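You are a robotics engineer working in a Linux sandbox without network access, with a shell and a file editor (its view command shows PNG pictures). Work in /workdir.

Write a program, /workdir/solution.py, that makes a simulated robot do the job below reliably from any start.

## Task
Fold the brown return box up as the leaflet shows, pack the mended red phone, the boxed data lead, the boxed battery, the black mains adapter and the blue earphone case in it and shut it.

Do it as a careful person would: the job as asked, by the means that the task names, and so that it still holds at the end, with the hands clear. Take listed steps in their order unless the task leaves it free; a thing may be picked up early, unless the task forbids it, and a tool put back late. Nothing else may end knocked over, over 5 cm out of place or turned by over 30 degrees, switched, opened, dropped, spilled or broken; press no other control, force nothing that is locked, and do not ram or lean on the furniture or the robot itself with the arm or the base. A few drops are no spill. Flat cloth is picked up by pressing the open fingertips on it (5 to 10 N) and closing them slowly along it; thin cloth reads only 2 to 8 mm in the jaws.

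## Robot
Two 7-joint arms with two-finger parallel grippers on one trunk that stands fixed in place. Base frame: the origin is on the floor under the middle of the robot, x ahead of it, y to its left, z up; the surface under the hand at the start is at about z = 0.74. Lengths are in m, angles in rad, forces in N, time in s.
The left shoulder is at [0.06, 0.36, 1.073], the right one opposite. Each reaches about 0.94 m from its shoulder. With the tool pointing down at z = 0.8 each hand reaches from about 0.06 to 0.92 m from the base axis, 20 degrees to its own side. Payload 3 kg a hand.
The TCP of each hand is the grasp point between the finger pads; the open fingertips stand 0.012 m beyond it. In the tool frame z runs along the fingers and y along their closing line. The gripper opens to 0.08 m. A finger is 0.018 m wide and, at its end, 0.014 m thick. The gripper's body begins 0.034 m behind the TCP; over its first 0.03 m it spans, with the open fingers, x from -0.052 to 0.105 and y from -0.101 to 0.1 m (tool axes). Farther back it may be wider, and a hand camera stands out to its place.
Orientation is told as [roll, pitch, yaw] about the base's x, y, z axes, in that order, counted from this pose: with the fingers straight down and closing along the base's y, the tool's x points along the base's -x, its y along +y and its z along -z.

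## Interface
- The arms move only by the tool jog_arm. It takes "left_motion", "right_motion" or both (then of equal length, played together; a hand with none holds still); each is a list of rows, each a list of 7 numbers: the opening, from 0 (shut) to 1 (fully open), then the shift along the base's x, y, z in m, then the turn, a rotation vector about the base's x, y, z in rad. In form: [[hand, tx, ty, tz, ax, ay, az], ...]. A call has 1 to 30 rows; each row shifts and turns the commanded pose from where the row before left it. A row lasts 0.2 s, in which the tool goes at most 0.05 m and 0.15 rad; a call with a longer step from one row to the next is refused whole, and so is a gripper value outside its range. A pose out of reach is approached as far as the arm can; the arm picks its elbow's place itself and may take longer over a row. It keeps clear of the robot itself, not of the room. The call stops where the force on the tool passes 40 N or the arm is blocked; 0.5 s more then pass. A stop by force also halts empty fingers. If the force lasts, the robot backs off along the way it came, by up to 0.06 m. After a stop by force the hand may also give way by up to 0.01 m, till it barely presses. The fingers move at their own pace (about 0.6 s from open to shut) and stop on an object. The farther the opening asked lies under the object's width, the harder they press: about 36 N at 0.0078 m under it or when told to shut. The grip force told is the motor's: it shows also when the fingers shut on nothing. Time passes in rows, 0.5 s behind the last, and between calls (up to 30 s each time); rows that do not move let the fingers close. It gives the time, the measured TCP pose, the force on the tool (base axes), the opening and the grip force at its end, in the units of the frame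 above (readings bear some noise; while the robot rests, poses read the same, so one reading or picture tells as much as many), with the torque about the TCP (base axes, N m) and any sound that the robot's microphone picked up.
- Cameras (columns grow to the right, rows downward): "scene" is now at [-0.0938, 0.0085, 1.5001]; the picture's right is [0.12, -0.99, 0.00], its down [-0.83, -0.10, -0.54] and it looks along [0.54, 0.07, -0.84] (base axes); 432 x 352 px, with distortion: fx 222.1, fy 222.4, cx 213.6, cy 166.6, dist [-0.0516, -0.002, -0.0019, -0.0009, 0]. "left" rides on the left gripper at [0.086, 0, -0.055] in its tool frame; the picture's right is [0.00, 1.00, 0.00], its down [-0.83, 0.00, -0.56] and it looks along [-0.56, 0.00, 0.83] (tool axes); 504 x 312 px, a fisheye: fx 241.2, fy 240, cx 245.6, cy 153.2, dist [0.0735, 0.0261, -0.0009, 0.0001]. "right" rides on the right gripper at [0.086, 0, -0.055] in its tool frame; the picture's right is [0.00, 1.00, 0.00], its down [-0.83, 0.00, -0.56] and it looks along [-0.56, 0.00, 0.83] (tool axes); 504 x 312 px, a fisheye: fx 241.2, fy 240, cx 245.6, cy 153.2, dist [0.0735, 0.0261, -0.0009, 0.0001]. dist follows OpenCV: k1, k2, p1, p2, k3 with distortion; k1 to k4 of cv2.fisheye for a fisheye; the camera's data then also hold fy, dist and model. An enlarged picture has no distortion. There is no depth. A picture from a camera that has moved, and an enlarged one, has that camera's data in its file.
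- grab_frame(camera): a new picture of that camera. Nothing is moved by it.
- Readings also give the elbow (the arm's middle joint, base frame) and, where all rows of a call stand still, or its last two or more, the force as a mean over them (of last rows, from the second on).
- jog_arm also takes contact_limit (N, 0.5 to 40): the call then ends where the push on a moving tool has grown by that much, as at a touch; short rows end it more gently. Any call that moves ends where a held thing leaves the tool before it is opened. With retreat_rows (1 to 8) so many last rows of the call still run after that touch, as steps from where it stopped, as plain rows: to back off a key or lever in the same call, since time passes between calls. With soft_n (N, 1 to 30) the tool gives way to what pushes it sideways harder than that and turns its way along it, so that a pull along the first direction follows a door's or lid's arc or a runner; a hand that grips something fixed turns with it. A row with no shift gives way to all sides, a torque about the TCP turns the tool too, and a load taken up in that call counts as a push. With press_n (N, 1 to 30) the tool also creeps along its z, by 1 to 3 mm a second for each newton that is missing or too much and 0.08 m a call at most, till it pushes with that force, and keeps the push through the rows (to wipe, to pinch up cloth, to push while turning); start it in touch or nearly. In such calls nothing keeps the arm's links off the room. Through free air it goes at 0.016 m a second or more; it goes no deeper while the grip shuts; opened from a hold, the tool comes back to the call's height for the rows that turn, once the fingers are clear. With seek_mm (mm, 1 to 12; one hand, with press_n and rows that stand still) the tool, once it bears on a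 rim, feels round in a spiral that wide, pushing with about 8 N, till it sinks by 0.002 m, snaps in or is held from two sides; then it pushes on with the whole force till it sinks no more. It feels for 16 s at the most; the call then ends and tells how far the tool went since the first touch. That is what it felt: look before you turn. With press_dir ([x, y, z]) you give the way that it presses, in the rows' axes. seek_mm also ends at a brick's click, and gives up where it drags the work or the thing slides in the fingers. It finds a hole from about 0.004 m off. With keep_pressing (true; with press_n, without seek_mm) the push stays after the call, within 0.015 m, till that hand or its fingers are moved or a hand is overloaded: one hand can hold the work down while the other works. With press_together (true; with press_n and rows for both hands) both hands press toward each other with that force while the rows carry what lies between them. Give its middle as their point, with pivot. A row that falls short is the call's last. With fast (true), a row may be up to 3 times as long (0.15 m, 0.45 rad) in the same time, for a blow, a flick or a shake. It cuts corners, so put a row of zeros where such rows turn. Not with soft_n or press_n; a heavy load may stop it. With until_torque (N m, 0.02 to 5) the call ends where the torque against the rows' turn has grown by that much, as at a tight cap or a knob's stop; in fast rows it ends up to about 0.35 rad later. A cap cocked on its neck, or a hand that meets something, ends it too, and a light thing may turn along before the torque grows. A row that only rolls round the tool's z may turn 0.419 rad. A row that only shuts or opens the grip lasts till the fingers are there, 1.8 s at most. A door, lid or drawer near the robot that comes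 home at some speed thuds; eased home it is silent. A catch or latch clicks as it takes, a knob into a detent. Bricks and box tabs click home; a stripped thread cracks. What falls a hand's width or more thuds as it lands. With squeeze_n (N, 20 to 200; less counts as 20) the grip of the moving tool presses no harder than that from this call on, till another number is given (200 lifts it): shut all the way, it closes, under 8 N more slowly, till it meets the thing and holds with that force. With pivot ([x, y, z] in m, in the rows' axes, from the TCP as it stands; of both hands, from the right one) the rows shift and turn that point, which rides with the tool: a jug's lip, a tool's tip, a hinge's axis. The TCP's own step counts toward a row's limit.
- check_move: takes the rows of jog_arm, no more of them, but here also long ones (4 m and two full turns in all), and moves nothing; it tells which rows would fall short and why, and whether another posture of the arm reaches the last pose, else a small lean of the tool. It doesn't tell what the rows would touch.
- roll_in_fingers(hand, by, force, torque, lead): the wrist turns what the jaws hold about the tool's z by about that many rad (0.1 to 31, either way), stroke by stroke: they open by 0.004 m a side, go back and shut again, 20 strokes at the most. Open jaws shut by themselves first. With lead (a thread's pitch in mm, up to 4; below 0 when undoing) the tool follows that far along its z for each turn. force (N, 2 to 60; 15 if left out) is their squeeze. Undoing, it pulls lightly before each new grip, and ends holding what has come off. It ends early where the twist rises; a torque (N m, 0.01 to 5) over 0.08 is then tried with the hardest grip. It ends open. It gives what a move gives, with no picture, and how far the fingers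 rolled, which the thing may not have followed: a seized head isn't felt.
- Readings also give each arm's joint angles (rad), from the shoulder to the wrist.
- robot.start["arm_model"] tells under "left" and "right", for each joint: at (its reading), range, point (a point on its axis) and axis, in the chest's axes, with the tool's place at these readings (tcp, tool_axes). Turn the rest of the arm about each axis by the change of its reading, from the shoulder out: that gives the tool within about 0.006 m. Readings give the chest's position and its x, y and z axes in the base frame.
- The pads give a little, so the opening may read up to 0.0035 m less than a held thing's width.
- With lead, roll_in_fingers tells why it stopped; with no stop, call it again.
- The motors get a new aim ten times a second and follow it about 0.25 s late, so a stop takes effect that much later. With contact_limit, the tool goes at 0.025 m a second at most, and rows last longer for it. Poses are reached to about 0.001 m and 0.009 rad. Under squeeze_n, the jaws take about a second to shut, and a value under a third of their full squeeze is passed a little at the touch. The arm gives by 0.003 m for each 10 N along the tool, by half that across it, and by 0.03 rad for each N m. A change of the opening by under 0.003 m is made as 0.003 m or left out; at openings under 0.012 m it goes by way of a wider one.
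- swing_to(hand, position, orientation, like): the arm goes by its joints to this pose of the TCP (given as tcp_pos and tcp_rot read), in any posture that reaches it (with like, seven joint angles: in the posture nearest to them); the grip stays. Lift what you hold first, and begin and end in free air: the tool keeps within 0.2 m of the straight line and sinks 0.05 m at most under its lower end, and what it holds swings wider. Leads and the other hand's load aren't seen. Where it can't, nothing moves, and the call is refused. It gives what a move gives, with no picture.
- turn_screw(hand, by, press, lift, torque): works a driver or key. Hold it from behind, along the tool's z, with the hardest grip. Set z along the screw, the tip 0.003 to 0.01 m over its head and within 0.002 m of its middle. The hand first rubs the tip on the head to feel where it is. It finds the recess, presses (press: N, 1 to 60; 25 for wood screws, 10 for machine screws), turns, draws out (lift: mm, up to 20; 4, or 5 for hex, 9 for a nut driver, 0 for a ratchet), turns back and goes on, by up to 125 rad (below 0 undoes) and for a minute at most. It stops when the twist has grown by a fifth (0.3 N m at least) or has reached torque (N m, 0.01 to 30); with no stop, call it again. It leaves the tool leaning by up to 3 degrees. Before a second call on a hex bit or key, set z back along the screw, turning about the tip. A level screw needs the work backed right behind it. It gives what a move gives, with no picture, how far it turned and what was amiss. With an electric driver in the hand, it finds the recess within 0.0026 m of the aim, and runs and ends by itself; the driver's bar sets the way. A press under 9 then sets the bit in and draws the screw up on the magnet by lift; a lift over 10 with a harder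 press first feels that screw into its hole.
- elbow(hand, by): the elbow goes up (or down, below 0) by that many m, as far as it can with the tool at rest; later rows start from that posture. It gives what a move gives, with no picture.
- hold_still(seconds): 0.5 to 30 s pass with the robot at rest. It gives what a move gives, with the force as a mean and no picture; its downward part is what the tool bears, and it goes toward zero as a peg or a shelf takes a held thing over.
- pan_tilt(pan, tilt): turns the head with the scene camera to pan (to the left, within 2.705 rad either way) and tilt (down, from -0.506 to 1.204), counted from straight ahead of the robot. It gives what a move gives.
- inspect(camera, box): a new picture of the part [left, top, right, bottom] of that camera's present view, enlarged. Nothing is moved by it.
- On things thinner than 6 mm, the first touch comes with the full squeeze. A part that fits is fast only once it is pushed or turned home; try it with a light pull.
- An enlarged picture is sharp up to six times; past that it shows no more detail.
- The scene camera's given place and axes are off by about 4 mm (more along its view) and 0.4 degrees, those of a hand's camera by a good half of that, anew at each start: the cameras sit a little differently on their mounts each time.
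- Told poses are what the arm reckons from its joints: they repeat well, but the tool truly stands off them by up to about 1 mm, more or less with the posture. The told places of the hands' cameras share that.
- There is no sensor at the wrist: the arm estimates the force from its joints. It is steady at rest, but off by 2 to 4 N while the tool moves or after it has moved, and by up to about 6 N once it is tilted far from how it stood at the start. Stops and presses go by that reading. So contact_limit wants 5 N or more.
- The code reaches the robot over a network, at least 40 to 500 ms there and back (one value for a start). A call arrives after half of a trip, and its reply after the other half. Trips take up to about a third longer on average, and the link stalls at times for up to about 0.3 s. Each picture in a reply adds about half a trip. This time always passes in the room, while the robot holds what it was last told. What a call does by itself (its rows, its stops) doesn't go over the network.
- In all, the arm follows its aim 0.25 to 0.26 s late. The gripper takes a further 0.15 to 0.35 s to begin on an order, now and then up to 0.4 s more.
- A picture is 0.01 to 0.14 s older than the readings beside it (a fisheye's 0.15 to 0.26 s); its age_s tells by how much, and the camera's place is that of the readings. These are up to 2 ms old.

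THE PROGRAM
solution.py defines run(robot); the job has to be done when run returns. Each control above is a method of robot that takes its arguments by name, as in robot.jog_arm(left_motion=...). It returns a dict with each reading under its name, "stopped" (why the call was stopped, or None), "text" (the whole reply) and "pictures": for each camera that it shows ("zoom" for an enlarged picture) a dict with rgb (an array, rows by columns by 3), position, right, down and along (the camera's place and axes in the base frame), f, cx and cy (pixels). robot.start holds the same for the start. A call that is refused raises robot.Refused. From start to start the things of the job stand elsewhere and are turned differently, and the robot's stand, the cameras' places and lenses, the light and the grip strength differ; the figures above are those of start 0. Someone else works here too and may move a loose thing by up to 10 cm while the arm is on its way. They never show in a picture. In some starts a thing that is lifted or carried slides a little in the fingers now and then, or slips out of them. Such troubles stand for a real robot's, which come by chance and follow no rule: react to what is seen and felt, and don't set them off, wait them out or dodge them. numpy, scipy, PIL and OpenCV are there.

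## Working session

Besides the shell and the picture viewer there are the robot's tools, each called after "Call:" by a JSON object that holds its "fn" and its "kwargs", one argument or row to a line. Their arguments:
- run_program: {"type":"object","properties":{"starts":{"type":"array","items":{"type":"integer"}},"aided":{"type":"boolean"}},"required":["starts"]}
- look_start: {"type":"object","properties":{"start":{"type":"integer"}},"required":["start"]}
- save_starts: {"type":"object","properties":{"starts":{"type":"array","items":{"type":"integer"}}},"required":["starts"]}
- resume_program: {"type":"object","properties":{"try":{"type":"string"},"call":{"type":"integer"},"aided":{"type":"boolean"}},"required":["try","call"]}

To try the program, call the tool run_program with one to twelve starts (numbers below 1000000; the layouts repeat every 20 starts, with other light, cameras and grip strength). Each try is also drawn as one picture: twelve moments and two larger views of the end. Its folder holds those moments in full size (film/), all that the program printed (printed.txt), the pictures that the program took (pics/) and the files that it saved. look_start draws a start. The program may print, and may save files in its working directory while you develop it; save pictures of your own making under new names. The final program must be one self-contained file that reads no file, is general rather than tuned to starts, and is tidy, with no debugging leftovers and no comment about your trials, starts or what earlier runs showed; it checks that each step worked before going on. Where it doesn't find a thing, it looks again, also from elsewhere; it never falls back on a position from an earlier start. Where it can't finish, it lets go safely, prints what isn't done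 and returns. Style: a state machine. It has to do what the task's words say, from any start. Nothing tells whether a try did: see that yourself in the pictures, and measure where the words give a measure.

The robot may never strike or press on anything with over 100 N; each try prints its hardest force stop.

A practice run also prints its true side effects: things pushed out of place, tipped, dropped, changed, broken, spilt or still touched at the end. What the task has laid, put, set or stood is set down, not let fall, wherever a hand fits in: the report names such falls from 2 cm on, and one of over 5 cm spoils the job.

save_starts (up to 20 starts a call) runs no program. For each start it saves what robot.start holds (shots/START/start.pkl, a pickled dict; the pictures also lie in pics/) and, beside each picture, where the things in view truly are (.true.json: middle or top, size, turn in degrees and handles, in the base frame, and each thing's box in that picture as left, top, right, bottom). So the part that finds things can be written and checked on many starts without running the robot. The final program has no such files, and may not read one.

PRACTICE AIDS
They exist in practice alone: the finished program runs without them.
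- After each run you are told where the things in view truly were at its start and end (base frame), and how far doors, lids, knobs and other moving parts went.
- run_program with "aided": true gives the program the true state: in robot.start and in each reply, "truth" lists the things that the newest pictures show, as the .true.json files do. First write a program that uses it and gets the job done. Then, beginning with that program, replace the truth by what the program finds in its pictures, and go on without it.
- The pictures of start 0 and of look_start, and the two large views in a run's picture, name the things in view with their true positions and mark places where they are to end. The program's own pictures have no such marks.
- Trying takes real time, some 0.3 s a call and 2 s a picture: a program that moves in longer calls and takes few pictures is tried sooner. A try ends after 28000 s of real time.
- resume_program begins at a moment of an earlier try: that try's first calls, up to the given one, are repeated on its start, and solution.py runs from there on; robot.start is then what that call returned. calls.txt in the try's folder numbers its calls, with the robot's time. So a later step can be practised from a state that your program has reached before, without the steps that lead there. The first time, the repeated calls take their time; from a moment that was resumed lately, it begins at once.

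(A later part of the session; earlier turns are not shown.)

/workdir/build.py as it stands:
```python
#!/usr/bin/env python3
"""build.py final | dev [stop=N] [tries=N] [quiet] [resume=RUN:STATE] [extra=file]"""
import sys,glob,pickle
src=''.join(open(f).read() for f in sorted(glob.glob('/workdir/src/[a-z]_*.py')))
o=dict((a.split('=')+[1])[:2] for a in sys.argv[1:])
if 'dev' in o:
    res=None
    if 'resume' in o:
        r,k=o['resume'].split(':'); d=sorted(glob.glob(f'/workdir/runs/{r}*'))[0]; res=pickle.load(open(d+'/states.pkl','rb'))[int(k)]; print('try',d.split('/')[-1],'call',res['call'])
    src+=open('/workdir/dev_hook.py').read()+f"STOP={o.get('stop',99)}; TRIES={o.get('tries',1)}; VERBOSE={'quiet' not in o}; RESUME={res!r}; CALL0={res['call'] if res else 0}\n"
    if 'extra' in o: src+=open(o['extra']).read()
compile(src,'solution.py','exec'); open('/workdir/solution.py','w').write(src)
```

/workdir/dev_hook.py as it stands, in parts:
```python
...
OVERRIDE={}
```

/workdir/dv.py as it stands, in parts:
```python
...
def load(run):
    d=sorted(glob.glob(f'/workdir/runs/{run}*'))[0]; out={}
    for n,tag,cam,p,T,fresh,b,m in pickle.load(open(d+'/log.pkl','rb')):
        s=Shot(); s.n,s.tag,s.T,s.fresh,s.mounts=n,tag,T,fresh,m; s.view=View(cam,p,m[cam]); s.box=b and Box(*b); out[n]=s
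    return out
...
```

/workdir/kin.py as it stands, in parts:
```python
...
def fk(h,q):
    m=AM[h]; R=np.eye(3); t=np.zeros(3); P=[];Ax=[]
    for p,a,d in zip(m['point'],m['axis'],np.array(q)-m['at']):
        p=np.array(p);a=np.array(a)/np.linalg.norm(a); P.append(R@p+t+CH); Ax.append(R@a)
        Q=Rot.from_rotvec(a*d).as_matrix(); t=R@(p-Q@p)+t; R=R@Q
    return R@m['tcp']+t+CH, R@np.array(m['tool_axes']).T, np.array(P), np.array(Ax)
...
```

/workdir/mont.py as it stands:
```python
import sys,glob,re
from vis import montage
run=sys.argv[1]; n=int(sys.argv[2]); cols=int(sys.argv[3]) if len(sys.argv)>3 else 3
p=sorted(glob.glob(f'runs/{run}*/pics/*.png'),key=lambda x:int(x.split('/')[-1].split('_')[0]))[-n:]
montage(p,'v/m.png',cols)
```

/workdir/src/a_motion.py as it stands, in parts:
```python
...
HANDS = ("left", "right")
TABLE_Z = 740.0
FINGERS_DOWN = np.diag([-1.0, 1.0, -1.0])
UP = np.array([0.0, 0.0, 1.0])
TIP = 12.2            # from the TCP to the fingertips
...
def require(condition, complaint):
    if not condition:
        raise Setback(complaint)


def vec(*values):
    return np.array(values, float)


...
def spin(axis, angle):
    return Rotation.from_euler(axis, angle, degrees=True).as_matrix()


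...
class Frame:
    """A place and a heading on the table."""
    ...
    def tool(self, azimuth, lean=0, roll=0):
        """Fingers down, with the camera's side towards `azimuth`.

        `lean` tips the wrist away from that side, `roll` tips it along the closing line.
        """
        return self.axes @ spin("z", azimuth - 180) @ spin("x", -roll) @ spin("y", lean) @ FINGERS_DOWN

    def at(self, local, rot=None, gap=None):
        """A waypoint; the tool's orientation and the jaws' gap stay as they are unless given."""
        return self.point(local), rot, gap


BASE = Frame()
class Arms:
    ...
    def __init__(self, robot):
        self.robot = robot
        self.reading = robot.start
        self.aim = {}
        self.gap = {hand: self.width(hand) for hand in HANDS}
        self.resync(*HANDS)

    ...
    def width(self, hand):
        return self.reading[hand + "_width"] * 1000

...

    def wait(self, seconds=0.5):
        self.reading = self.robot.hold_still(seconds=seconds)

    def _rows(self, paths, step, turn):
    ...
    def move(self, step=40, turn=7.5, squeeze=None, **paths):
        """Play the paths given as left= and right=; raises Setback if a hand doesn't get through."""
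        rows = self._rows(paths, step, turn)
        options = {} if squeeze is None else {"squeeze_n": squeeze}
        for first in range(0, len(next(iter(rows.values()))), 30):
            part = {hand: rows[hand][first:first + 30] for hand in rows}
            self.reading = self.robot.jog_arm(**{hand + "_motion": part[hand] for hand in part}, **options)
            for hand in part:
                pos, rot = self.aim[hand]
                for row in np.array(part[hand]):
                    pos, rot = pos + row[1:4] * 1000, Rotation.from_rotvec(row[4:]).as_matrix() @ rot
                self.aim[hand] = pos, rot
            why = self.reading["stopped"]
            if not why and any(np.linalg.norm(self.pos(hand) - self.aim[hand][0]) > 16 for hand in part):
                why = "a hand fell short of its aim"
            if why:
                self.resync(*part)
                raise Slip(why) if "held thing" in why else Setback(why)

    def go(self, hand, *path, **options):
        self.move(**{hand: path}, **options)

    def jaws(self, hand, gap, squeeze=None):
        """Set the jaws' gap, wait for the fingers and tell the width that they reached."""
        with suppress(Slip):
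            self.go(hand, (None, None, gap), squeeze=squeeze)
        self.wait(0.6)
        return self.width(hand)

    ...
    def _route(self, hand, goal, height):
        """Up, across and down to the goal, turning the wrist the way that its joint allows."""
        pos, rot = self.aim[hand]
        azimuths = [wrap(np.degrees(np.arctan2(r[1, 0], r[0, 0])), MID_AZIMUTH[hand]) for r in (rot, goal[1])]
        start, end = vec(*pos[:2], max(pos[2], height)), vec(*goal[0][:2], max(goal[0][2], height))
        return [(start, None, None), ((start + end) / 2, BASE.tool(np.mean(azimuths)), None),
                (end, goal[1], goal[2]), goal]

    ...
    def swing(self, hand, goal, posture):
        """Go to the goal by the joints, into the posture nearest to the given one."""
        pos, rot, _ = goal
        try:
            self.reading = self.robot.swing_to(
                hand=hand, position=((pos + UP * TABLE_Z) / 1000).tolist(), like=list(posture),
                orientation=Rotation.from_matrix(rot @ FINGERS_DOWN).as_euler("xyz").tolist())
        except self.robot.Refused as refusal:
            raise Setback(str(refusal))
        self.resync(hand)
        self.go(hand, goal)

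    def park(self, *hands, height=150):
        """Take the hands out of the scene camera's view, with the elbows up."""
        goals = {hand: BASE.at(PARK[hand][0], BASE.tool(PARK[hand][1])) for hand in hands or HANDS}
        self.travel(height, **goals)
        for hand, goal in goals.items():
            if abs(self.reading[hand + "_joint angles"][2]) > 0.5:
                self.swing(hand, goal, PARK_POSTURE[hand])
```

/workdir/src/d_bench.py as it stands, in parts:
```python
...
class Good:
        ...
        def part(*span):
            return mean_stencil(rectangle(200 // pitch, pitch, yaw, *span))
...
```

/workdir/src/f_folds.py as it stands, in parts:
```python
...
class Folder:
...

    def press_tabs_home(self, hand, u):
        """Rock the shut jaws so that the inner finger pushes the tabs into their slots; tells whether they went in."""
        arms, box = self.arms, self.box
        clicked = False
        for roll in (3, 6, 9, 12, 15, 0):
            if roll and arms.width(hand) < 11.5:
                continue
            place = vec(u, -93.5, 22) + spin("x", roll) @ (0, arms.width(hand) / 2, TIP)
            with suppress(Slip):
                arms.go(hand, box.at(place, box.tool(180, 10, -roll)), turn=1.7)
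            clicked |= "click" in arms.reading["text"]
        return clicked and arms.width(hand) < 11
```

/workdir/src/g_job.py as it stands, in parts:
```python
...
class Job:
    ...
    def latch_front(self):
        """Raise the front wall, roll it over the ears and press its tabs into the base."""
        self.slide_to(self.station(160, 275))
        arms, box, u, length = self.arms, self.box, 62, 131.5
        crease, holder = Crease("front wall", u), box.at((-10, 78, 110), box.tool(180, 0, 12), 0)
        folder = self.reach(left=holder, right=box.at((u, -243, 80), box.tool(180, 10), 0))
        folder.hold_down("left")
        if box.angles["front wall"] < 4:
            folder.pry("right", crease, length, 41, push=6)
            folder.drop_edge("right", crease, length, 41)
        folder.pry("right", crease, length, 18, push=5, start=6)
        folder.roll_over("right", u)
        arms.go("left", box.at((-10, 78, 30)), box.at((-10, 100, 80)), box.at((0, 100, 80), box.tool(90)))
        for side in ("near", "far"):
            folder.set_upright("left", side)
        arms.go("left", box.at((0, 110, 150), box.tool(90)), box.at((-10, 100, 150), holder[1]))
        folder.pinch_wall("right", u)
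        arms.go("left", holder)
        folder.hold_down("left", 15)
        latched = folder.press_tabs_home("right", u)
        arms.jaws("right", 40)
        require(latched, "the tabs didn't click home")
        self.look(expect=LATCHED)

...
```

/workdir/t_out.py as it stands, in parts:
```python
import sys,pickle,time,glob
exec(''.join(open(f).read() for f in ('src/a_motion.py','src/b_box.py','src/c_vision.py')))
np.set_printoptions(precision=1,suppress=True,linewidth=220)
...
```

```bash
cd /workdir; python3 - <<'E'
p='src/f_folds.py'; s=open(p).read()
a=s.index("    def press_tabs_home")
s=s[:a]+'''    def press_tabs_home(self, hand, u):
        """Rock the shut jaws: one way they work the inner wall upright, the other way they draw its tabs down."""
        arms, box = self.arms, self.box

        def rock(roll):
            place = vec(u, -93.5, 22) + spin("x", roll) @ (0, arms.width(hand) / 2, TIP)
            with suppress(Slip):
                arms.go(hand, box.at(place, box.tool(180, 10, -roll)), turn=1.7)

        for _ in range(3):
            for roll in (3, 6, 9, 12, 15):
                if roll <= 9 or arms.width(hand) > 13:
                    rock(roll)
            for roll in (0, -5, -9):
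                rock(roll)
            if arms.clicks >= 2:
                break
        arms.jaws(hand, 40)
        rock(0)
'''
open(p,'w').write(s)
p='src/g_job.py'; s=open(p).read()
s=s.replace('''        latched = folder.press_tabs_home("right", u)
        arms.jaws("right", 40)
        require(latched, "the tabs didn't click home")
''','''        folder.press_tabs_home("right", u)
        require(arms.clicks >= 2, "the tabs didn't click home")
''')
open(p,'w').write(s)
p='src/a_motion.py'; s=open(p).read()
s=s.replace('''        self.aim = {}
''','''        self.clicks = 0
        self.aim = {}
''')
s=s.replace('''    def wait(self, seconds=0.5):
        self.reading = self.robot.hold_still(seconds=seconds)
''','''    def _note(self, reading):
        self.reading = reading
        self.clicks += reading["text"].count("click")

    def wait(self, seconds=0.5):
        self._note(self.robot.hold_still(seconds=seconds))
''')
s=s.replace('''            self.reading = self.robot.jog_arm(**{hand + "_motion": part[hand] for hand in part}, **options)''','''            self._note(self.robot.jog_arm(**{hand + "_motion": part[hand] for hand in part}, **options))''')
s=s.replace('''            self.reading = self.robot.swing_to(
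                hand=hand, position=((pos + UP * TABLE_Z) / 1000).tolist(), like=list(posture),
                orientation=Rotation.from_matrix(rot @ FINGERS_DOWN).as_euler("xyz").tolist())''','''            self._note(self.robot.swing_to(
                hand=hand, position=((pos + UP * TABLE_Z) / 1000).tolist(), like=list(posture),
                orientation=Rotation.from_matrix(rot @ FINGERS_DOWN).as_euler("xyz").tolist()))''')
open(p,'w').write(s)
p='src/f_folds.py'; s=open(p).read()
s=s.replace('''        arms.jaws(hand, 40)
        rock(0)
''','''        arms.jaws(hand, 40)
''')
open(p,'w').write(s)
E
./build.py dev tries=1 resume=053:7
```

```text
try 053_start0 call 178
```

Call:
{"fn": "resume_program", "kwargs": {
  "try": "053_start0",
  "call": 178,
  "aided": true
}}

```text
start 0: the program ran to its end; ended at 546 s after 149 calls; force stops 0; side effects: return box lid is still touched; return box left dust is still touched; picture: runs/058_start0/film.png
truly, at the start (base frame, m): brown return box middle [0.434, 0.16, 0.741], turned 3.0 degrees; mended red phone middle [0.329, -0.192, 0.752], turned -90.0 degrees; brown return box inside top [0.434, 0.162, 0.743], turned 3.0 degrees; boxed data lead middle [0.404, -0.174, 0.752], turned -90.0 degrees; boxed battery middle [0.478, -0.212, 0.752], turned -90.0 degrees; black mains adapter middle [0.549, -0.168, 0.754], turned -90.0 degrees; blue earphone case middle [0.599, -0.23, 0.753], turned -90.0 degrees; box leaflet middle [0.789, 0.08, 0.873], turned -89.0 degrees; grey goods tray middle [0.461, -0.192, 0.744], turned -90.0 degrees; white charging lead middle [0.567, -0.31, 0.742]; brown return box right side middle [0.576, 0.167, 0.741], turned to 0.0 degrees (shut 90.0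, open 0.0); black charging lead middle [0.567, -0.434, 0.742]; brown return box right front ear middle [0.581, 0.049, 0.741], turned to -0.0 degrees (shut 90.0, open 0.0); small flat plug middle [0.666, -0.284, 0.744], turned -90.0 degrees; wide plug middle [0.667, -0.336, 0.744], turned -90.0 degrees; brown return box right back ear middle [0.57, 0.284, 0.741], turned to 0.0 degrees (shut 90.0, open 0.0)
truly, at the end (base frame, m): brown return box middle [0.517, -0.013, 0.742], turned 0.0 degrees; mended red phone middle [0.329, -0.192, 0.752], turned -90.0 degrees; brown return box inside top [0.517, -0.011, 0.743], turned 0.0 degrees; boxed data lead middle [0.404, -0.174, 0.752], turned -90.0 degrees; boxed battery middle [0.478, -0.212, 0.752], turned -90.0 degrees; black mains adapter middle [0.549, -0.168, 0.754], turned -90.0 degrees; blue earphone case middle [0.599, -0.23, 0.753], turned -90.0 degrees; brown return box left lid wing middle [0.423, 0.231, 0.762], turned to 120.6 degrees (shut 90.0, open 0.0); brown return box lid flap middle [0.518, 0.339, 0.741], turned to 0.1 degrees (shut 90.0, open 0.0); brown return box lid middle [0.517, 0.226, 0.741], turned to -0.0 degrees (shut 90.0, open 0.0); brown return box right lid wing middle [0.626, 0.23, 0.765], turned to 85.9 degrees (shut 90.0, open 0.0); brown return box left back ear middle [0.434, 0.076, 0.773], turned to 88.5 degrees (shut 90.0, open 0.0); brown return box back wall middle [0.517, 0.109, 0.742], turned to -0.0 degrees (shut 90.0, open 0.0); brown return box right back ear middle [0.6, 0.077, 0.773], turned to 86.3 degrees (shut 90.0, open 0.0); brown return box left side middle [0.404, -0.013, 0.772], turned to 88.8 degrees (shut 90.0, open 0.0); brown return box right side middle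 [0.629, -0.013, 0.772], turned to 88.8 degrees (shut 90.0, open 0.0)
truly, parts that move: brown return box right side turns from 90 (shut) to 0 (open) degrees: 0 at the start, 0 to 145.6 on the way, 88.8 at the end; brown return box right front ear turns from 90 (shut) to 0 (open) degrees: -0 at the start, -23.2 to 172 on the way, 89.6 at the end; brown return box right back ear turns from 90 (shut) to 0 (open) degrees: 0 at the start, -23.1 to 167.3 on the way, 86.3 at the end; brown return box lid flap turns from 90 (shut) to 0 (open) degrees: -0 at the start, -0 to 0.1 on the way, 0.1 at the end; brown return box lid turns from 90 (shut) to 0 (open) degrees: 0 at the start, 0 to 0.2 on the way, -0 at the end; brown return box right lid wing turns from 90 (shut) to 0 (open) degrees: 0 at the start, 0 to 165.4 on the way, 85.9 at the end; brown return box left lid wing turns from 90 (shut) to 0 (open) degrees: 0 at the start, 0 to 120.6 on the way, 120.6 at the end; brown return box left side turns from 90 (shut) to 0 (open) degrees: 76 at the start, 72.3 to 91.2 on the way, 88.8 at the end
  look@182 (515,146,-0.0) err -0.4 -1.7 -0.0 q=0.99
7 roll the front wall over @182
  look@257 (516,145,-0.4) err -0.7 -0.9 -0.0 q=0.98
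8 crease the far wing @257
  look@267 (422,-15,-0.2) err -1.3 -2.1 -0.2 q=0.96
  look@294 (422,-15,0.1) err -0.7 -1.7 -0.1 q=0.93
9 crease the near wing @294
  look@304 (516,-15,-0.3) err -0.4 -2.2 0.1 q=0.95
!! 9 crease the near wing @326: a hand fell short of its aim
   q [-0.183, 0.62, 0.297, 2.086, -0.169, 0.901, 0.227] [0.635, 0.843, 0.431, 1.639, -0.452, 0.77, -0.297]
   {'llw': 120.6, 'rlw': 85.9, 'lbe': 88.5, 'rbe': 86.3, 'ls': 88.8, 'rs': 88.8}
end state 9/18 calls 327 clock 545.8 real 248
```

```bash
cd /workdir; tail -6 runs/058_start0/trace.txt | cut -c1-400; grep -n -i "click" runs/058_start0/trace.txt | cut -c1-200; sed -n 1,80p kin.py
```

```text
322 crease the nea jog_ t=538.8 r[-169.8 235.4 28.6] F[-9.7 0.5 -3.7] w0.0
323 crease the nea jog_ t=539.8 r[-165.7 235.2 38.2] F[-9.5 -1.1 -2.6] w0.0
324 crease the nea jog_ t=541.1 r[-154.9 235.6 52.1] F[-8.1 -0.6 0.6] w0.0
325 crease the nea jog_ t=542.1 r[-175.4 234.9 52.5] F[-1.8 0.1 -1.8] w0.0
326 crease the nea jog_ t=545.8 r[-97.1 230.8 54.2] F[-4.7 -1.7 -1.8] w0.0 right hand out of reach, approached as far as the arm can: row 15 (row 15: the arm would meet the other arm; short by 0.007 m and 0.0 rad)
!! 9 crease the near wing @326: a hand fell short of its aim
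75:252 roll the front jog_ t=425.2 r[ 62. -88.5 38. ] F[-2.7 -3.6 3.3] w9.5 heard: click, click
import numpy as np, pickle
from scipy.spatial.transform import Rotation as Rot
AM=pickle.load(open('/workdir/shots/0/start.pkl','rb'))['arm_model']
CH=np.array([0,0,1.0729])
def fk(h,q):
    m=AM[h]; R=np.eye(3); t=np.zeros(3); P=[];Ax=[]
    for p,a,d in zip(m['point'],m['axis'],np.array(q)-m['at']):
        p=np.array(p);a=np.array(a)/np.linalg.norm(a); P.append(R@p+t+CH); Ax.append(R@a)
        Q=Rot.from_rotvec(a*d).as_matrix(); t=R@(p-Q@p)+t; R=R@Q
    return R@m['tcp']+t+CH, R@np.array(m['tool_axes']).T, np.array(P), np.array(Ax)
def ik(h,p,R,q,it=60,pref=None):
    q=np.array(q,float); lo,hi=np.array(AM[h]['range']).T
    for i in range(it):
        x,Q,P,Ax=fk(h,q); e=np.r_[p-x,Rot.from_matrix(R@Q.T).as_rotvec()*0.3]
        J=np.r_[np.cross(Ax,x-P).T,Ax.T*0.3]; Ji=J.T@np.linalg.inv(J@J.T+1e-4*np.eye(6))
        d=Ji@e
        if pref is not None and i<it-15: d+=(np.eye(7)-Ji@J)@(pref-q)*0.2
        d*=min(1,0.3/np.abs(d).max()) if np.abs(d).max()>0 else 1
        q=np.clip(q+d,lo,hi)
    return q,np.linalg.norm(e)
```

```bash
cd /workdir; python3 mont.py 058 2 2
```

```text
(no output)
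```

View /workdir/v/m.png

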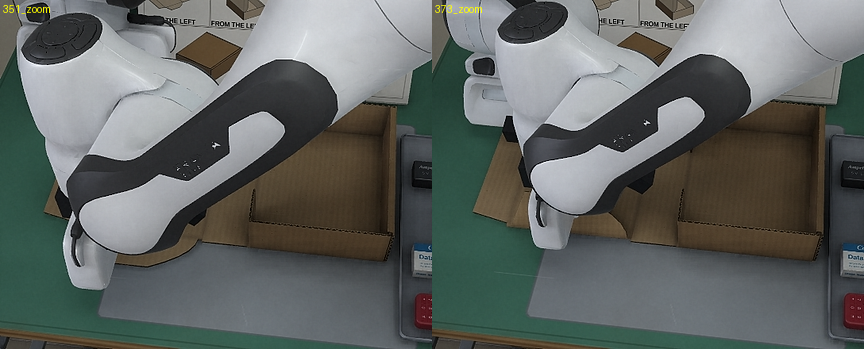

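```bash
cd /workdir; cat > /tmp/probe.py <<'E'
def rows_to(arms,hand,goals):
    pos,rot=arms.aim[hand]; out=[]
    path=arms._route(hand,goals[0],140)[1:]+list(goals[1:])
    for p,r,g in path:
        r=rot if r is None else r
        out.append([0.0,*((p-pos)/1000).tolist(),*Rotation.from_matrix(r@rot.T).as_rotvec().tolist()]); pos,rot=p,r
    return out
def margin(robot,arms,worker,wpath,hpath):
    other,=set(HANDS)-{worker}
    a=rows_to(arms,worker,wpath); b=rows_to(arms,other,hpath)
    n=max(len(a),len(b)); Z=[0.0]*7
    a+= [Z]*(n-len(a)); b+=[Z]*(n-len(b))
    d=hpath[-1][0]-wpath[-1][0]; d[2]=0; d/=np.linalg.norm(d)
    a+=[[0.0,*(d*0.01).tolist(),0,0,0]]*10; b+=[Z]*10
    t=robot.check_move(**{worker+'_motion':a,other+'_motion':b})['text']
    m=re.findall(r'row (\d+): ([^;]*)',t)
    if not m: return ' 99 '
    k,why=min((int(k),w) for k,w in m)
    return f"{(k-n-1)*10:3d}{'m' if 'other arm' in why else 'x'}"
def configs(b):
    T=b.tool
    def c(w,p0,p1,rw,h,rh): return (w,[b.at((*p0,60),rw),b.at(p1)],[b.at((*h,100),rh),b.at((*h,17))])
    return {
 'nside':('S',c('right',(-190,-20),(-80,-70,38),T(-90),(10,75),T(180,25))),
 'nside2':('S',c('right',(-190,-20),(-80,-70,38),T(-90),(10,75),T(180,15,12))),
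 'fside':('A',c('left',(190,20),(80,75,38),T(90),(-50,-75),T(0))),
 'fbear':('A',c('left',(24,140),(110,63,44),T(90),(10,-120),T(0,15))),
 'fbear0':('A',c('left',(110,140),(24,75,44),T(90,0,4),(10,-120),T(0,15))),
 'ffear':('A',c('right',(110,-140),(24,-75,44),T(-90,0,-4),(-10,120),T(180,15))),
 'nbear':('B',c('left',(-110,140),(-24,75,44),T(90,0,-4),(10,-120),T(0,15))),
 'nbear1':('B',c('left',(-24,140),(-110,63,44),T(90),(10,-120),T(0,15))),
 'nfear':('B',c('right',(-110,-140),(-24,-75,44),T(-90,0,4),(-10,120),T(180,15))),
 'front':('B',c('right',(62,-243),(62,-70,90),T(180,10),(-10,78),T(180,0,12))),
 'rock':('B',c('right',(62,-243),(62,-88,34),T(180,10,9),(-10,78),T(180,0,12))),
 'upr':('B',c('left',(0,100),(13,90,38),T(90,0,-8),(62,-70),T(180,10))),
 'upr2':('B',c('left',(0,100),(-13,90,38),T(90,0,8),(62,-70),T(180,10))),
 'fwing':('C',c('left',(180,275),(73,285,25),T(90),(-70,200),T(0,20))),
 'nwing':('D',c('right',(-180,235),(-76,230,25),T(-90),(20,310),T(180,25))),
 'nwing2':('D',c('right',(-180,235),(-76,230,25),T(-90),(20,310),T(180,15,12))),
 'nwing3':('D',c('right',(-180,235),(-76,230,25),T(-90,-10),(20,310),T(180,15,12))),
 'flap':('D',c('left',(35,400),(35,318,50),T(180),(0,176),T(-90,-12))),
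 'back':('D',c('left',(20,340),(20,11,258),T(180,0,-31),(-40,-88),T(180,-25))),
 }
def exp(job,robot):
    arms=job.arms; arms.park(height=290)
    for name,(st,_) in configs(BASE).items():
        out=[]
        if st=='S': places=[(x,y,yaw) for x in (430,580) for y in (80,280) for yaw in (-18,33)]
        else: places=[(x,T+dy,0) for dy in [{'A':240,'B':275}.get(st,115)] for x in ({'A':(370,440,520),'C':(385,450,520)}.get(st,(480,525))) for T in (-173,-23)]
        for p in places: out.append(margin(robot,arms,*configs(Frame(*p))[name][1]))
        print(f'{name:7}',*out)
OVERRIDE[0]=exp
E
./build.py dev tries=1 stop=1 extra=/tmp/probe.py
```

```text
(no output)
```

Call:
{"fn": "run_program", "kwargs": {
  "starts": [0]
}}

```text
start 0: the program ran to its end; ended at 18 s after 95 calls; force stops 0; side effects: none; picture: runs/059_start0/film.png
truly, at the start (base frame, m): brown return box middle [0.434, 0.16, 0.741], turned 3.0 degrees; mended red phone middle [0.329, -0.192, 0.752], turned -90.0 degrees; brown return box inside top [0.434, 0.162, 0.743], turned 3.0 degrees; boxed data lead middle [0.404, -0.174, 0.752], turned -90.0 degrees; boxed battery middle [0.478, -0.212, 0.752], turned -90.0 degrees; black mains adapter middle [0.549, -0.168, 0.754], turned -90.0 degrees; blue earphone case middle [0.599, -0.23, 0.753], turned -90.0 degrees; box leaflet middle [0.789, 0.08, 0.873], turned -89.0 degrees; grey goods tray middle [0.461, -0.192, 0.744], turned -90.0 degrees; white charging lead middle [0.567, -0.31, 0.742]; brown return box right side middle [0.576, 0.167, 0.741], turned to 0.0 degrees (shut 90.0, open 0.0); black charging lead middle [0.567, -0.434, 0.742]; brown return box right front ear middle [0.581, 0.049, 0.741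], turned to -0.0 degrees (shut 90.0, open 0.0); small flat plug middle [0.666, -0.284, 0.744], turned -90.0 degrees; wide plug middle [0.667, -0.336, 0.744], turned -90.0 degrees; brown return box right back ear middle [0.57, 0.284, 0.741], turned to 0.0 degrees (shut 90.0, open 0.0)
truly, at the end (base frame, m): brown return box middle [0.434, 0.16, 0.741], turned 3.0 degrees; mended red phone middle [0.329, -0.192, 0.752], turned -90.0 degrees; brown return box inside top [0.434, 0.162, 0.743], turned 3.0 degrees; boxed data lead middle [0.404, -0.174, 0.752], turned -90.0 degrees; boxed battery middle [0.478, -0.212, 0.752], turned -90.0 degrees; black mains adapter middle [0.549, -0.168, 0.754], turned -90.0 degrees; blue earphone case middle [0.599, -0.23, 0.753], turned -90.0 degrees; brown return box lid flap middle [0.418, 0.511, 0.741], turned to -0.0 degrees (shut 90.0, open 0.0); black charging lead middle [0.567, -0.434, 0.742]; brown return box lid middle [0.423, 0.399, 0.741], turned to 0.0 degrees (shut 90.0, open 0.0); white charging lead middle [0.568, -0.558, 0.742]; white charging lead middle [0.567, -0.31, 0.742]; brown return box right lid wing middle [0.554, 0.409, 0.741], turned to 0.0 degrees (shut 90.0, open 0.0); brown return box left lid wing middle [0.292, 0.397, 0.741], turned to 0.0 degrees (shut 90.0, open 0.0); wide plug middle [0.667, -0.46, 0.744], turned -90.0 degrees; round pin plug middle [0.67, -0.408, 0.744], turned -90.0 degrees
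truly, parts that move: brown return box right side turns from 90 (shut) to 0 (open) degrees: 0 at the start, 0 to 0 on the way, 0 at the end; brown return box right front ear turns from 90 (shut) to 0 (open) degrees: -0 at the start, -0 to -0 on the way, -0 at the end; brown return box right back ear turns from 90 (shut) to 0 (open) degrees: 0 at the start, 0 to 0 on the way, 0 at the end; brown return box lid flap turns from 90 (shut) to 0 (open) degrees: -0 at the start, -0 to -0 on the way, -0 at the end; brown return box lid turns from 90 (shut) to 0 (open) degrees: 0 at the start, 0 to 0 on the way, 0 at the end; brown return box right lid wing turns from 90 (shut) to 0 (open) degrees: 0 at the start, 0 to 0 on the way, 0 at the end; brown return box left lid wing turns from 90 (shut) to 0 (open) degrees: 0 at the start, 0 to 0 on the way, 0 at the end
0 find the things @0
nside    20m  40m -20x  20m  10m  50m   0m  20m
nside2   20m  30m -20x  20m  20m  50m  20m  30m
fside    99   99   99   99   99   99 
fbear    99   99   99   99   99   99 
fbear0   99   99   99   99   99   99 
ffear    99   50m  90m  50m  80m  50m
nbear    99   99   99   99 
nbear1   99   99   99   99 
nfear    40m  10m  40m  10m
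front    60m  30m  60m  30m
rock     40m  20m  40m   0m
upr      50m  70m  40m  70m
upr2     80m  80m  60m  80m
fwing    99   40m  99   50m  99   50m
nwing     0m  10m   0m  10x
nwing2    0m  10m   0m   0m
nwing3    0m  20m   0m  20m
flap     40m  50m  50m  50m
back     70m  70m  70m  80m
end state 1/18 calls 95 clock 3.5 real 52
```

```bash
cd /workdir; cat > /tmp/k.py <<'E'
import sys; sys.path.insert(0,'/workdir')
from kin import *
np.set_printoptions(precision=0,suppress=True)
for h,q in (('left',[-0.183,0.62,0.297,2.086,-0.169,0.901,0.227]),('right',[0.635,0.843,0.431,1.639,-0.452,0.77,-0.297])):
    x,R,P,A=fk(h,q); print(h,x*1000-[0,0,740]); print(P*1000-[0,0,740])
E
python3 /tmp/k.py
```

```text
left [538. 294.  17.]
[[ 60. 360. 333.]
 [ 60. 360. 333.]
 [241. 393. 590.]
 [308. 381. 544.]
 [548. 314. 240.]
 [548. 314. 240.]
 [580. 294. 107.]]
right [420. 216.  53.]
[[  60. -360.  333.]
 [  60. -360.  333.]
 [ 250. -220.  543.]
 [ 270. -163.  487.]
 [ 396.  132.  261.]
 [ 396.  132.  261.]
 [ 421.  216.  153.]]
```

```bash
cd /workdir; python3 - <<'E'
s=open('/tmp/probe.py').read()
a=s.index("    return {\n"); b=s.index("def exp")
s=s[:a]+'''    return {
 'a':('D',c('right',(-180,235),(-76,210,25),T(-90),(20,314),T(180,25))),
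 'b':('D',c('right',(-180,235),(-76,210,25),T(-90,-10),(20,314),T(180,25))),
 'c':('D',c('right',(-180,235),(-76,210,25),T(-90,-10),(20,314),T(180,15,12))),
 'd':('D',c('right',(-180,235),(-76,210,25),T(-90,-10),(-10,314),T(90,-15))),
 'e':('D',c('right',(-180,235),(-76,210,25),T(-90,-10),(30,314),T(180,20,8))),
 'f':('D',c('right',(-180,235),(-76,210,25),T(-90,-10),(20,314),T(165,25))),
 'ns a':('S',c('right',(-190,-20),(-80,-70,38),T(-90,-10),(10,75),T(180,25))),
 'ns b':('S',c('right',(-190,-20),(-80,-70,38),T(-90,-10),(40,75),T(180,20,8))),
 'ns c':('S',c('right',(-190,-20),(-80,-70,38),T(-90,-10),(40,75),T(90,-15))),
 'nfear':('B',c('right',(-110,-140),(-24,-75,44),T(-90,0,4),(-10,135),T(180,15))),
 'nfear2':('B',c('right',(-110,-140),(-24,-75,44),T(-90,0,4),(10,120),T(180,15,10))),
 'nfear3':('B',c('right',(-110,-140),(-24,-75,44),T(-90,0,4),(10,120),T(180,20))),
 'rock':('B',c('right',(62,-243),(62,-88,34),T(180,10,9),(-30,78),T(180,0,12))),
 'rock2':('B',c('right',(62,-243),(62,-88,34),T(180,10,6),(-10,78),T(180,0,12))),
 'rock3':('B',c('right',(62,-243),(62,-88,34),T(180,10,9),(-10,110),T(180,0,12))),
 }
'''+s[b:]
open('/tmp/probe.py','w').write(s)
E
./build.py dev tries=1 stop=1 extra=/tmp/probe.py
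```

```text
(no output)
```

Call:
{"fn": "run_program", "kwargs": {
  "starts": [0],
  "aided": true
}}

```text
start 0: the program ran to its end; ended at 15 s after 73 calls; force stops 0; side effects: none; picture: runs/060_start0/film.png
truly, at the start (base frame, m): brown return box middle [0.434, 0.16, 0.741], turned 3.0 degrees; mended red phone middle [0.329, -0.192, 0.752], turned -90.0 degrees; brown return box inside top [0.434, 0.162, 0.743], turned 3.0 degrees; boxed data lead middle [0.404, -0.174, 0.752], turned -90.0 degrees; boxed battery middle [0.478, -0.212, 0.752], turned -90.0 degrees; black mains adapter middle [0.549, -0.168, 0.754], turned -90.0 degrees; blue earphone case middle [0.599, -0.23, 0.753], turned -90.0 degrees; box leaflet middle [0.789, 0.08, 0.873], turned -89.0 degrees; grey goods tray middle [0.461, -0.192, 0.744], turned -90.0 degrees; white charging lead middle [0.567, -0.31, 0.742]; brown return box right side middle [0.576, 0.167, 0.741], turned to 0.0 degrees (shut 90.0, open 0.0); black charging lead middle [0.567, -0.434, 0.742]; brown return box right front ear middle [0.581, 0.049, 0.741], turned to -0.0 degrees (shut 90.0, open 0.0); small flat plug middle [0.666, -0.284, 0.744], turned -90.0 degrees; wide plug middle [0.667, -0.336, 0.744], turned -90.0 degrees; brown return box right back ear middle [0.57, 0.284, 0.741], turned to 0.0 degrees (shut 90.0, open 0.0)
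truly, at the end (base frame, m): brown return box middle [0.434, 0.16, 0.741], turned 3.0 degrees; mended red phone middle [0.329, -0.192, 0.752], turned -90.0 degrees; brown return box inside top [0.434, 0.162, 0.743], turned 3.0 degrees; boxed data lead middle [0.404, -0.174, 0.752], turned -90.0 degrees; boxed battery middle [0.478, -0.212, 0.752], turned -90.0 degrees; black mains adapter middle [0.549, -0.168, 0.754], turned -90.0 degrees; blue earphone case middle [0.599, -0.23, 0.753], turned -90.0 degrees; brown return box lid flap middle [0.418, 0.511, 0.741], turned to -0.0 degrees (shut 90.0, open 0.0); black charging lead middle [0.567, -0.434, 0.742]; brown return box lid middle [0.423, 0.399, 0.741], turned to 0.0 degrees (shut 90.0, open 0.0); white charging lead middle [0.568, -0.558, 0.742]; white charging lead middle [0.567, -0.31, 0.742]; brown return box right lid wing middle [0.554, 0.409, 0.741], turned to 0.0 degrees (shut 90.0, open 0.0); brown return box left lid wing middle [0.292, 0.397, 0.741], turned to 0.0 degrees (shut 90.0, open 0.0); wide plug middle [0.667, -0.46, 0.744], turned -90.0 degrees; round pin plug middle [0.67, -0.408, 0.744], turned -90.0 degrees
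truly, parts that move: brown return box right side turns from 90 (shut) to 0 (open) degrees: 0 at the start, 0 to 0 on the way, 0 at the end; brown return box right front ear turns from 90 (shut) to 0 (open) degrees: -0 at the start, -0 to -0 on the way, -0 at the end; brown return box right back ear turns from 90 (shut) to 0 (open) degrees: 0 at the start, 0 to 0 on the way, 0 at the end; brown return box lid flap turns from 90 (shut) to 0 (open) degrees: -0 at the start, -0 to -0 on the way, -0 at the end; brown return box lid turns from 90 (shut) to 0 (open) degrees: 0 at the start, 0 to 0 on the way, 0 at the end; brown return box right lid wing turns from 90 (shut) to 0 (open) degrees: 0 at the start, 0 to 0 on the way, 0 at the end; brown return box left lid wing turns from 90 (shut) to 0 (open) degrees: 0 at the start, 0 to 0 on the way, 0 at the end
0 find the things @0
a         0m  10m   0m  10m
b        20m  20m  20m  10m
c        20m  30m  20m  30m
d         0m  20m   0m  10m
e        30m  40m  30m  40m
f         0m   0m   0m   0m
ns a     40m  70m -20x  50m  40m  80m  20m  50m
ns b     70m  80m -20x  70m  70m  99   50m  70m
ns c     50m  40m -20x  70m  50m  99   60m  50m
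nfear    50m  30m  50m  20m
nfear2   50m  40m  50m  40m
nfear3   40m  20m  40m  20m
rock     40m  20m  40m   0m
rock2    40m  30m  40m  20m
rock3    50m  20m  60m   0m
end state 1/18 calls 73 clock 3.4 real 45
```

```bash
cd /workdir; python3 - <<'E'
import json,glob
for i in range(20):
    T={}
    for f in glob.glob(f'shots/{i}/pics/*.true.json'):
        for t in json.load(open(f))['things']: T[t['name']]=t
    b=T['brown return box']; l=T.get('box leaflet'); t=T['grey goods tray']
    print(i,[round(x*1000) for x in b['centre'][:2]],b['yaw'],'tray',[round(x*1000) for x in t['centre'][:2]],t['yaw'],'leaf',l and ([round(x*1000) for x in l['centre'][:2]],l['yaw']))
E
```

```text
0 [434, 160] 3.0 tray [461, -192] -90.0 leaf ([789, 80], -89.0)Traceback (most recent call last):
  File "<stdin>", line 6, in <module>
KeyError: 'grey goods tray'
```

```bash
cd /workdir; ls; wc -l src/*; cat build.py; cat dev_hook.py
```

```text
_t.py
build.py
dev_hook.py
dv.py
kin.py
last.sh
lib.py
mk.sh
mont.py
pics
py
runs
shots
solution.py
src
start0
t_bench.py
t_cal.py
t_goods.py
t_out.py
v
vis.py
  214 src/a_motion.py
   98 src/b_box.py
  236 src/c_vision.py
  117 src/d_bench.py
   39 src/e_eyes.py
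  169 src/f_folds.py
  340 src/g_job.py
   19 src/h_run.py
 1232 total
#!/usr/bin/env python3
"""build.py final | dev [stop=N] [tries=N] [quiet] [resume=RUN:STATE] [extra=file]"""
import sys,glob,pickle
src=''.join(open(f).read() for f in sorted(glob.glob('/workdir/src/[a-z]_*.py')))
o=dict((a.split('=')+[1])[:2] for a in sys.argv[1:])
if 'dev' in o:
    res=None
    if 'resume' in o:
        r,k=o['resume'].split(':'); d=sorted(glob.glob(f'/workdir/runs/{r}*'))[0]; res=pickle.load(open(d+'/states.pkl','rb'))[int(k)]; print('try',d.split('/')[-1],'call',res['call'])
    src+=open('/workdir/dev_hook.py').read()+f"STOP={o.get('stop',99)}; TRIES={o.get('tries',1)}; VERBOSE={'quiet' not in o}; RESUME={res!r}; CALL0={res['call'] if res else 0}\n"
    if 'extra' in o: src+=open(o['extra']).read()
compile(src,'solution.py','exec'); open('/workdir/solution.py','w').write(src)


# ======== dev
import pickle, re, base64, zlib, sys, time
np.set_printoptions(precision=1, suppress=True, linewidth=200)
TN={'red phone':'mended red phone','data lead':'boxed data lead','battery':'boxed battery','mains adapter':'black mains adapter','earphone case':'blue earphone case'}
def tname(n): return 'brown return box '+n.replace('near','left').replace('far','right').replace('wing','lid wing').replace('flap','lid flap')
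class Spy:
    def __init__(s,robot):
        s.r=robot; s.start=robot.start; s.Refused=robot.Refused; s.n=CALL0; s.T={}; s.fresh={}; s.log=[]; s.tag=''; s.trace=open('trace.txt','w'); s.job=None
        s.take(robot.start)
    def take(s,r):
        if r.get('truth'):
            s.fresh={t['name']:t for t in r['truth']}; s.T.update(s.fresh)
    def __getattr__(s,name):
        f=getattr(s.r,name)
        def call(**k):
            s.n+=1; r=f(**k); s.take(r)
            b=s.job and s.job.box
            for c,p in r['pictures'].items():
                s.log.append((s.n,s.tag,k.get('camera'),p,dict(s.T),list(s.fresh),b and (b.x,b.y,b.yaw,dict(b.angles)),{c:m.copy() for c,m in s.job.eyes.mounts.items()}))
            if 'left_tcp_pos' in r:
                fr=b or BASE; t=f"{s.n} {s.tag[:14]} {name[:4]} t={r['clock']}"
                for h in HANDS:
                    if h+'_motion' in k or name!='jog_arm': t+=f" {h[0]}{fr.local(np.array(r[h+'_tcp_pos'])*1000-UP*740)} F{np.array(r[h+'_force'])@fr.axes} w{r[h+'_width']*1000:.1f}"
                extra=[l[:160] for l in r['text'].split('\n') if not re.match(r'(left_|right_|chest|head|clock|taken|stops so|\w+ joints allow)',l) and 'times; it has' not in l]
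                print(re.sub(r' +',' ',t),*extra,file=s.trace,flush=True)
            return r
        return call
    def box(s):
        t=s.T.get('brown return box')
        if not t: return None
        yaw=t['yaw']; c=np.array(t['centre'][:2])*1000
        for k in ('lid flap','lid','back wall'):
            x=s.fresh.get('brown return box '+k)
            if x and 'brown return box' in s.fresh:
                d=np.array(x['pivot'][:2])*1000-c; yaw=np.degrees(np.arctan2(-d[0],d[1])); break
        return Frame(*c,yaw)
def say(*a):
    print(*a,file=SPY.trace,flush=True)
    if VERBOSE: print(*a)
_look=Job.look
def look(job,*creases,**k):
    _look(job,*creases,**k); t=SPY.box(); b=job.box
    if t:
        e=t.local(b.origin); A={n:(b.angles[n],SPY.fresh[tname(n)]['now']) for n in PANELS if tname(n) in SPY.fresh}
        say(f"  look@{SPY.n} ({b.x:.0f},{b.y:.0f},{b.yaw:.1f}) err {e[0]:.1f} {e[1]:.1f} {b.yaw-t.yaw:.1f} q={LAST['q']:.2f}",*[f"{''.join(w[0] for w in n.replace('near','l').replace('far','r').split())}={a:.0f}/{x:.0f}" for n,(a,x) in A.items() if n in creases or abs(a-x)>5])
    else: say(f"  look@{SPY.n} ({b.x:.0f},{b.y:.0f},{b.yaw:.1f}) q={LAST['q']:.2f}",*[f"{n}={b.angles[n]:.0f}" for n in creases])
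Job.look=look
LAST={}
_fit=fit_box
def fit_box(*a,**k):
    b,q=_fit(*a,**k); LAST['q']=q; print(f'    fit {b.x:.1f} {b.y:.1f} {b.yaw:.1f} q={q:.2f}',file=SPY.trace); return b,q
_fg=find_good
def find_good(view,good,*a,**k):
    f=_fg(view,good,*a,**k); n=[k for k,g in GOODS.items() if g is good][0]; t=SPY.T.get(TN[n])
    print(f'    good@{SPY.n} {n} {view.camera}',f and (f.origin[:2],round(float(f.yaw))),t and (np.array(t['centre'])*1000,t['yaw'],t['tilt']),file=SPY.trace)
    return f
def pack_state(job):
    d={k:v for k,v in vars(job).items() if k not in('arms','eyes','last_look')}
    def plain(v):
        if isinstance(v,Box): return ('Box',float(v.x),float(v.y),float(v.yaw),{k:float(a) for k,a in v.angles.items()})
        if isinstance(v,Frame): return ('Frame',float(v.x),float(v.y),float(v.yaw))
        if isinstance(v,dict): return {k:plain(x) for k,x in v.items()}
        if isinstance(v,np.generic): return v.item()
        return v
    return dict(job={k:plain(v) for k,v in d.items()},mounts={c:m.tolist() for c,m in job.eyes.mounts.items()},
                aim={h:(p.tolist(),r.tolist()) for h,(p,r) in job.arms.aim.items()},gap={h:float(g) for h,g in job.arms.gap.items()})
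def run(robot):
    global SPY
    if 'left_tcp_pos' not in robot.start: robot.start.update({k:v for k,v in robot.hold_still(seconds=0.5).items() if k!='pictures'}); globals()['CALL0']+=1
    SPY=robot=Spy(robot); job=SPY.job=Job(robot); state=setbacks=0; saved={}; t0=time.time()
    if RESUME:
        state=RESUME['state']
        def un(v):
            if isinstance(v,tuple) and v and v[0] in('Box','Frame'): return globals()[v[0]](*v[1:])
            if isinstance(v,dict): return {k:un(x) for k,x in v.items()}
            return v
        for k,v in RESUME['job'].items(): setattr(job,k,un(v))
        job.eyes.mounts={c:np.array(m) for c,m in RESUME['mounts'].items()}
        job.arms.aim={h:(np.array(p),np.array(r)) for h,(p,r) in RESUME['aim'].items()}; job.arms.gap=RESUME['gap']
        if job.box and state not in OVERRIDE: job.look()
    try:
        while state<min(len(STATES),STOP) and setbacks<TRIES:
            name,action,*arguments=STATES[state]; SPY.tag=name
            if not setbacks: saved[state]=dict(pack_state(job),state=state,call=SPY.n); say(f'{state} {name} @{SPY.n}')
            try:
                if setbacks: job.recover()
                if state in OVERRIDE: OVERRIDE[state](job,robot)
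                else: action(job,*arguments)
                state,setbacks=state+1,0
            except (Setback,robot.Refused) as e:
                t=f'!! {state} {name} @{SPY.n}: {str(e)[:150]}'; print(t); print(t,file=SPY.trace); setbacks+=1
                if setbacks>=TRIES:
                    print('   q',*[job.arms.reading[h+'_joint angles'] for h in HANDS])
                    if job.box: job.eyes.zoom(job.eyes.window(job.box.corners())); print('  ',{''.join(w[0] for w in k[17:].split()):t['now'] for k,t in SPY.fresh.items() if abs(t.get('now',0))>1})
        saved[state+100*bool(setbacks)]=dict(pack_state(job),state=state,call=SPY.n)
        print(f'end state {state}/{len(STATES)} calls {SPY.n} clock {job.arms.reading["clock"]} real {time.time()-t0:.0f}')
    finally:
        pickle.dump(saved,open('states.pkl','wb')); pickle.dump(SPY.log,open('log.pkl','wb'))
OVERRIDE={}
```

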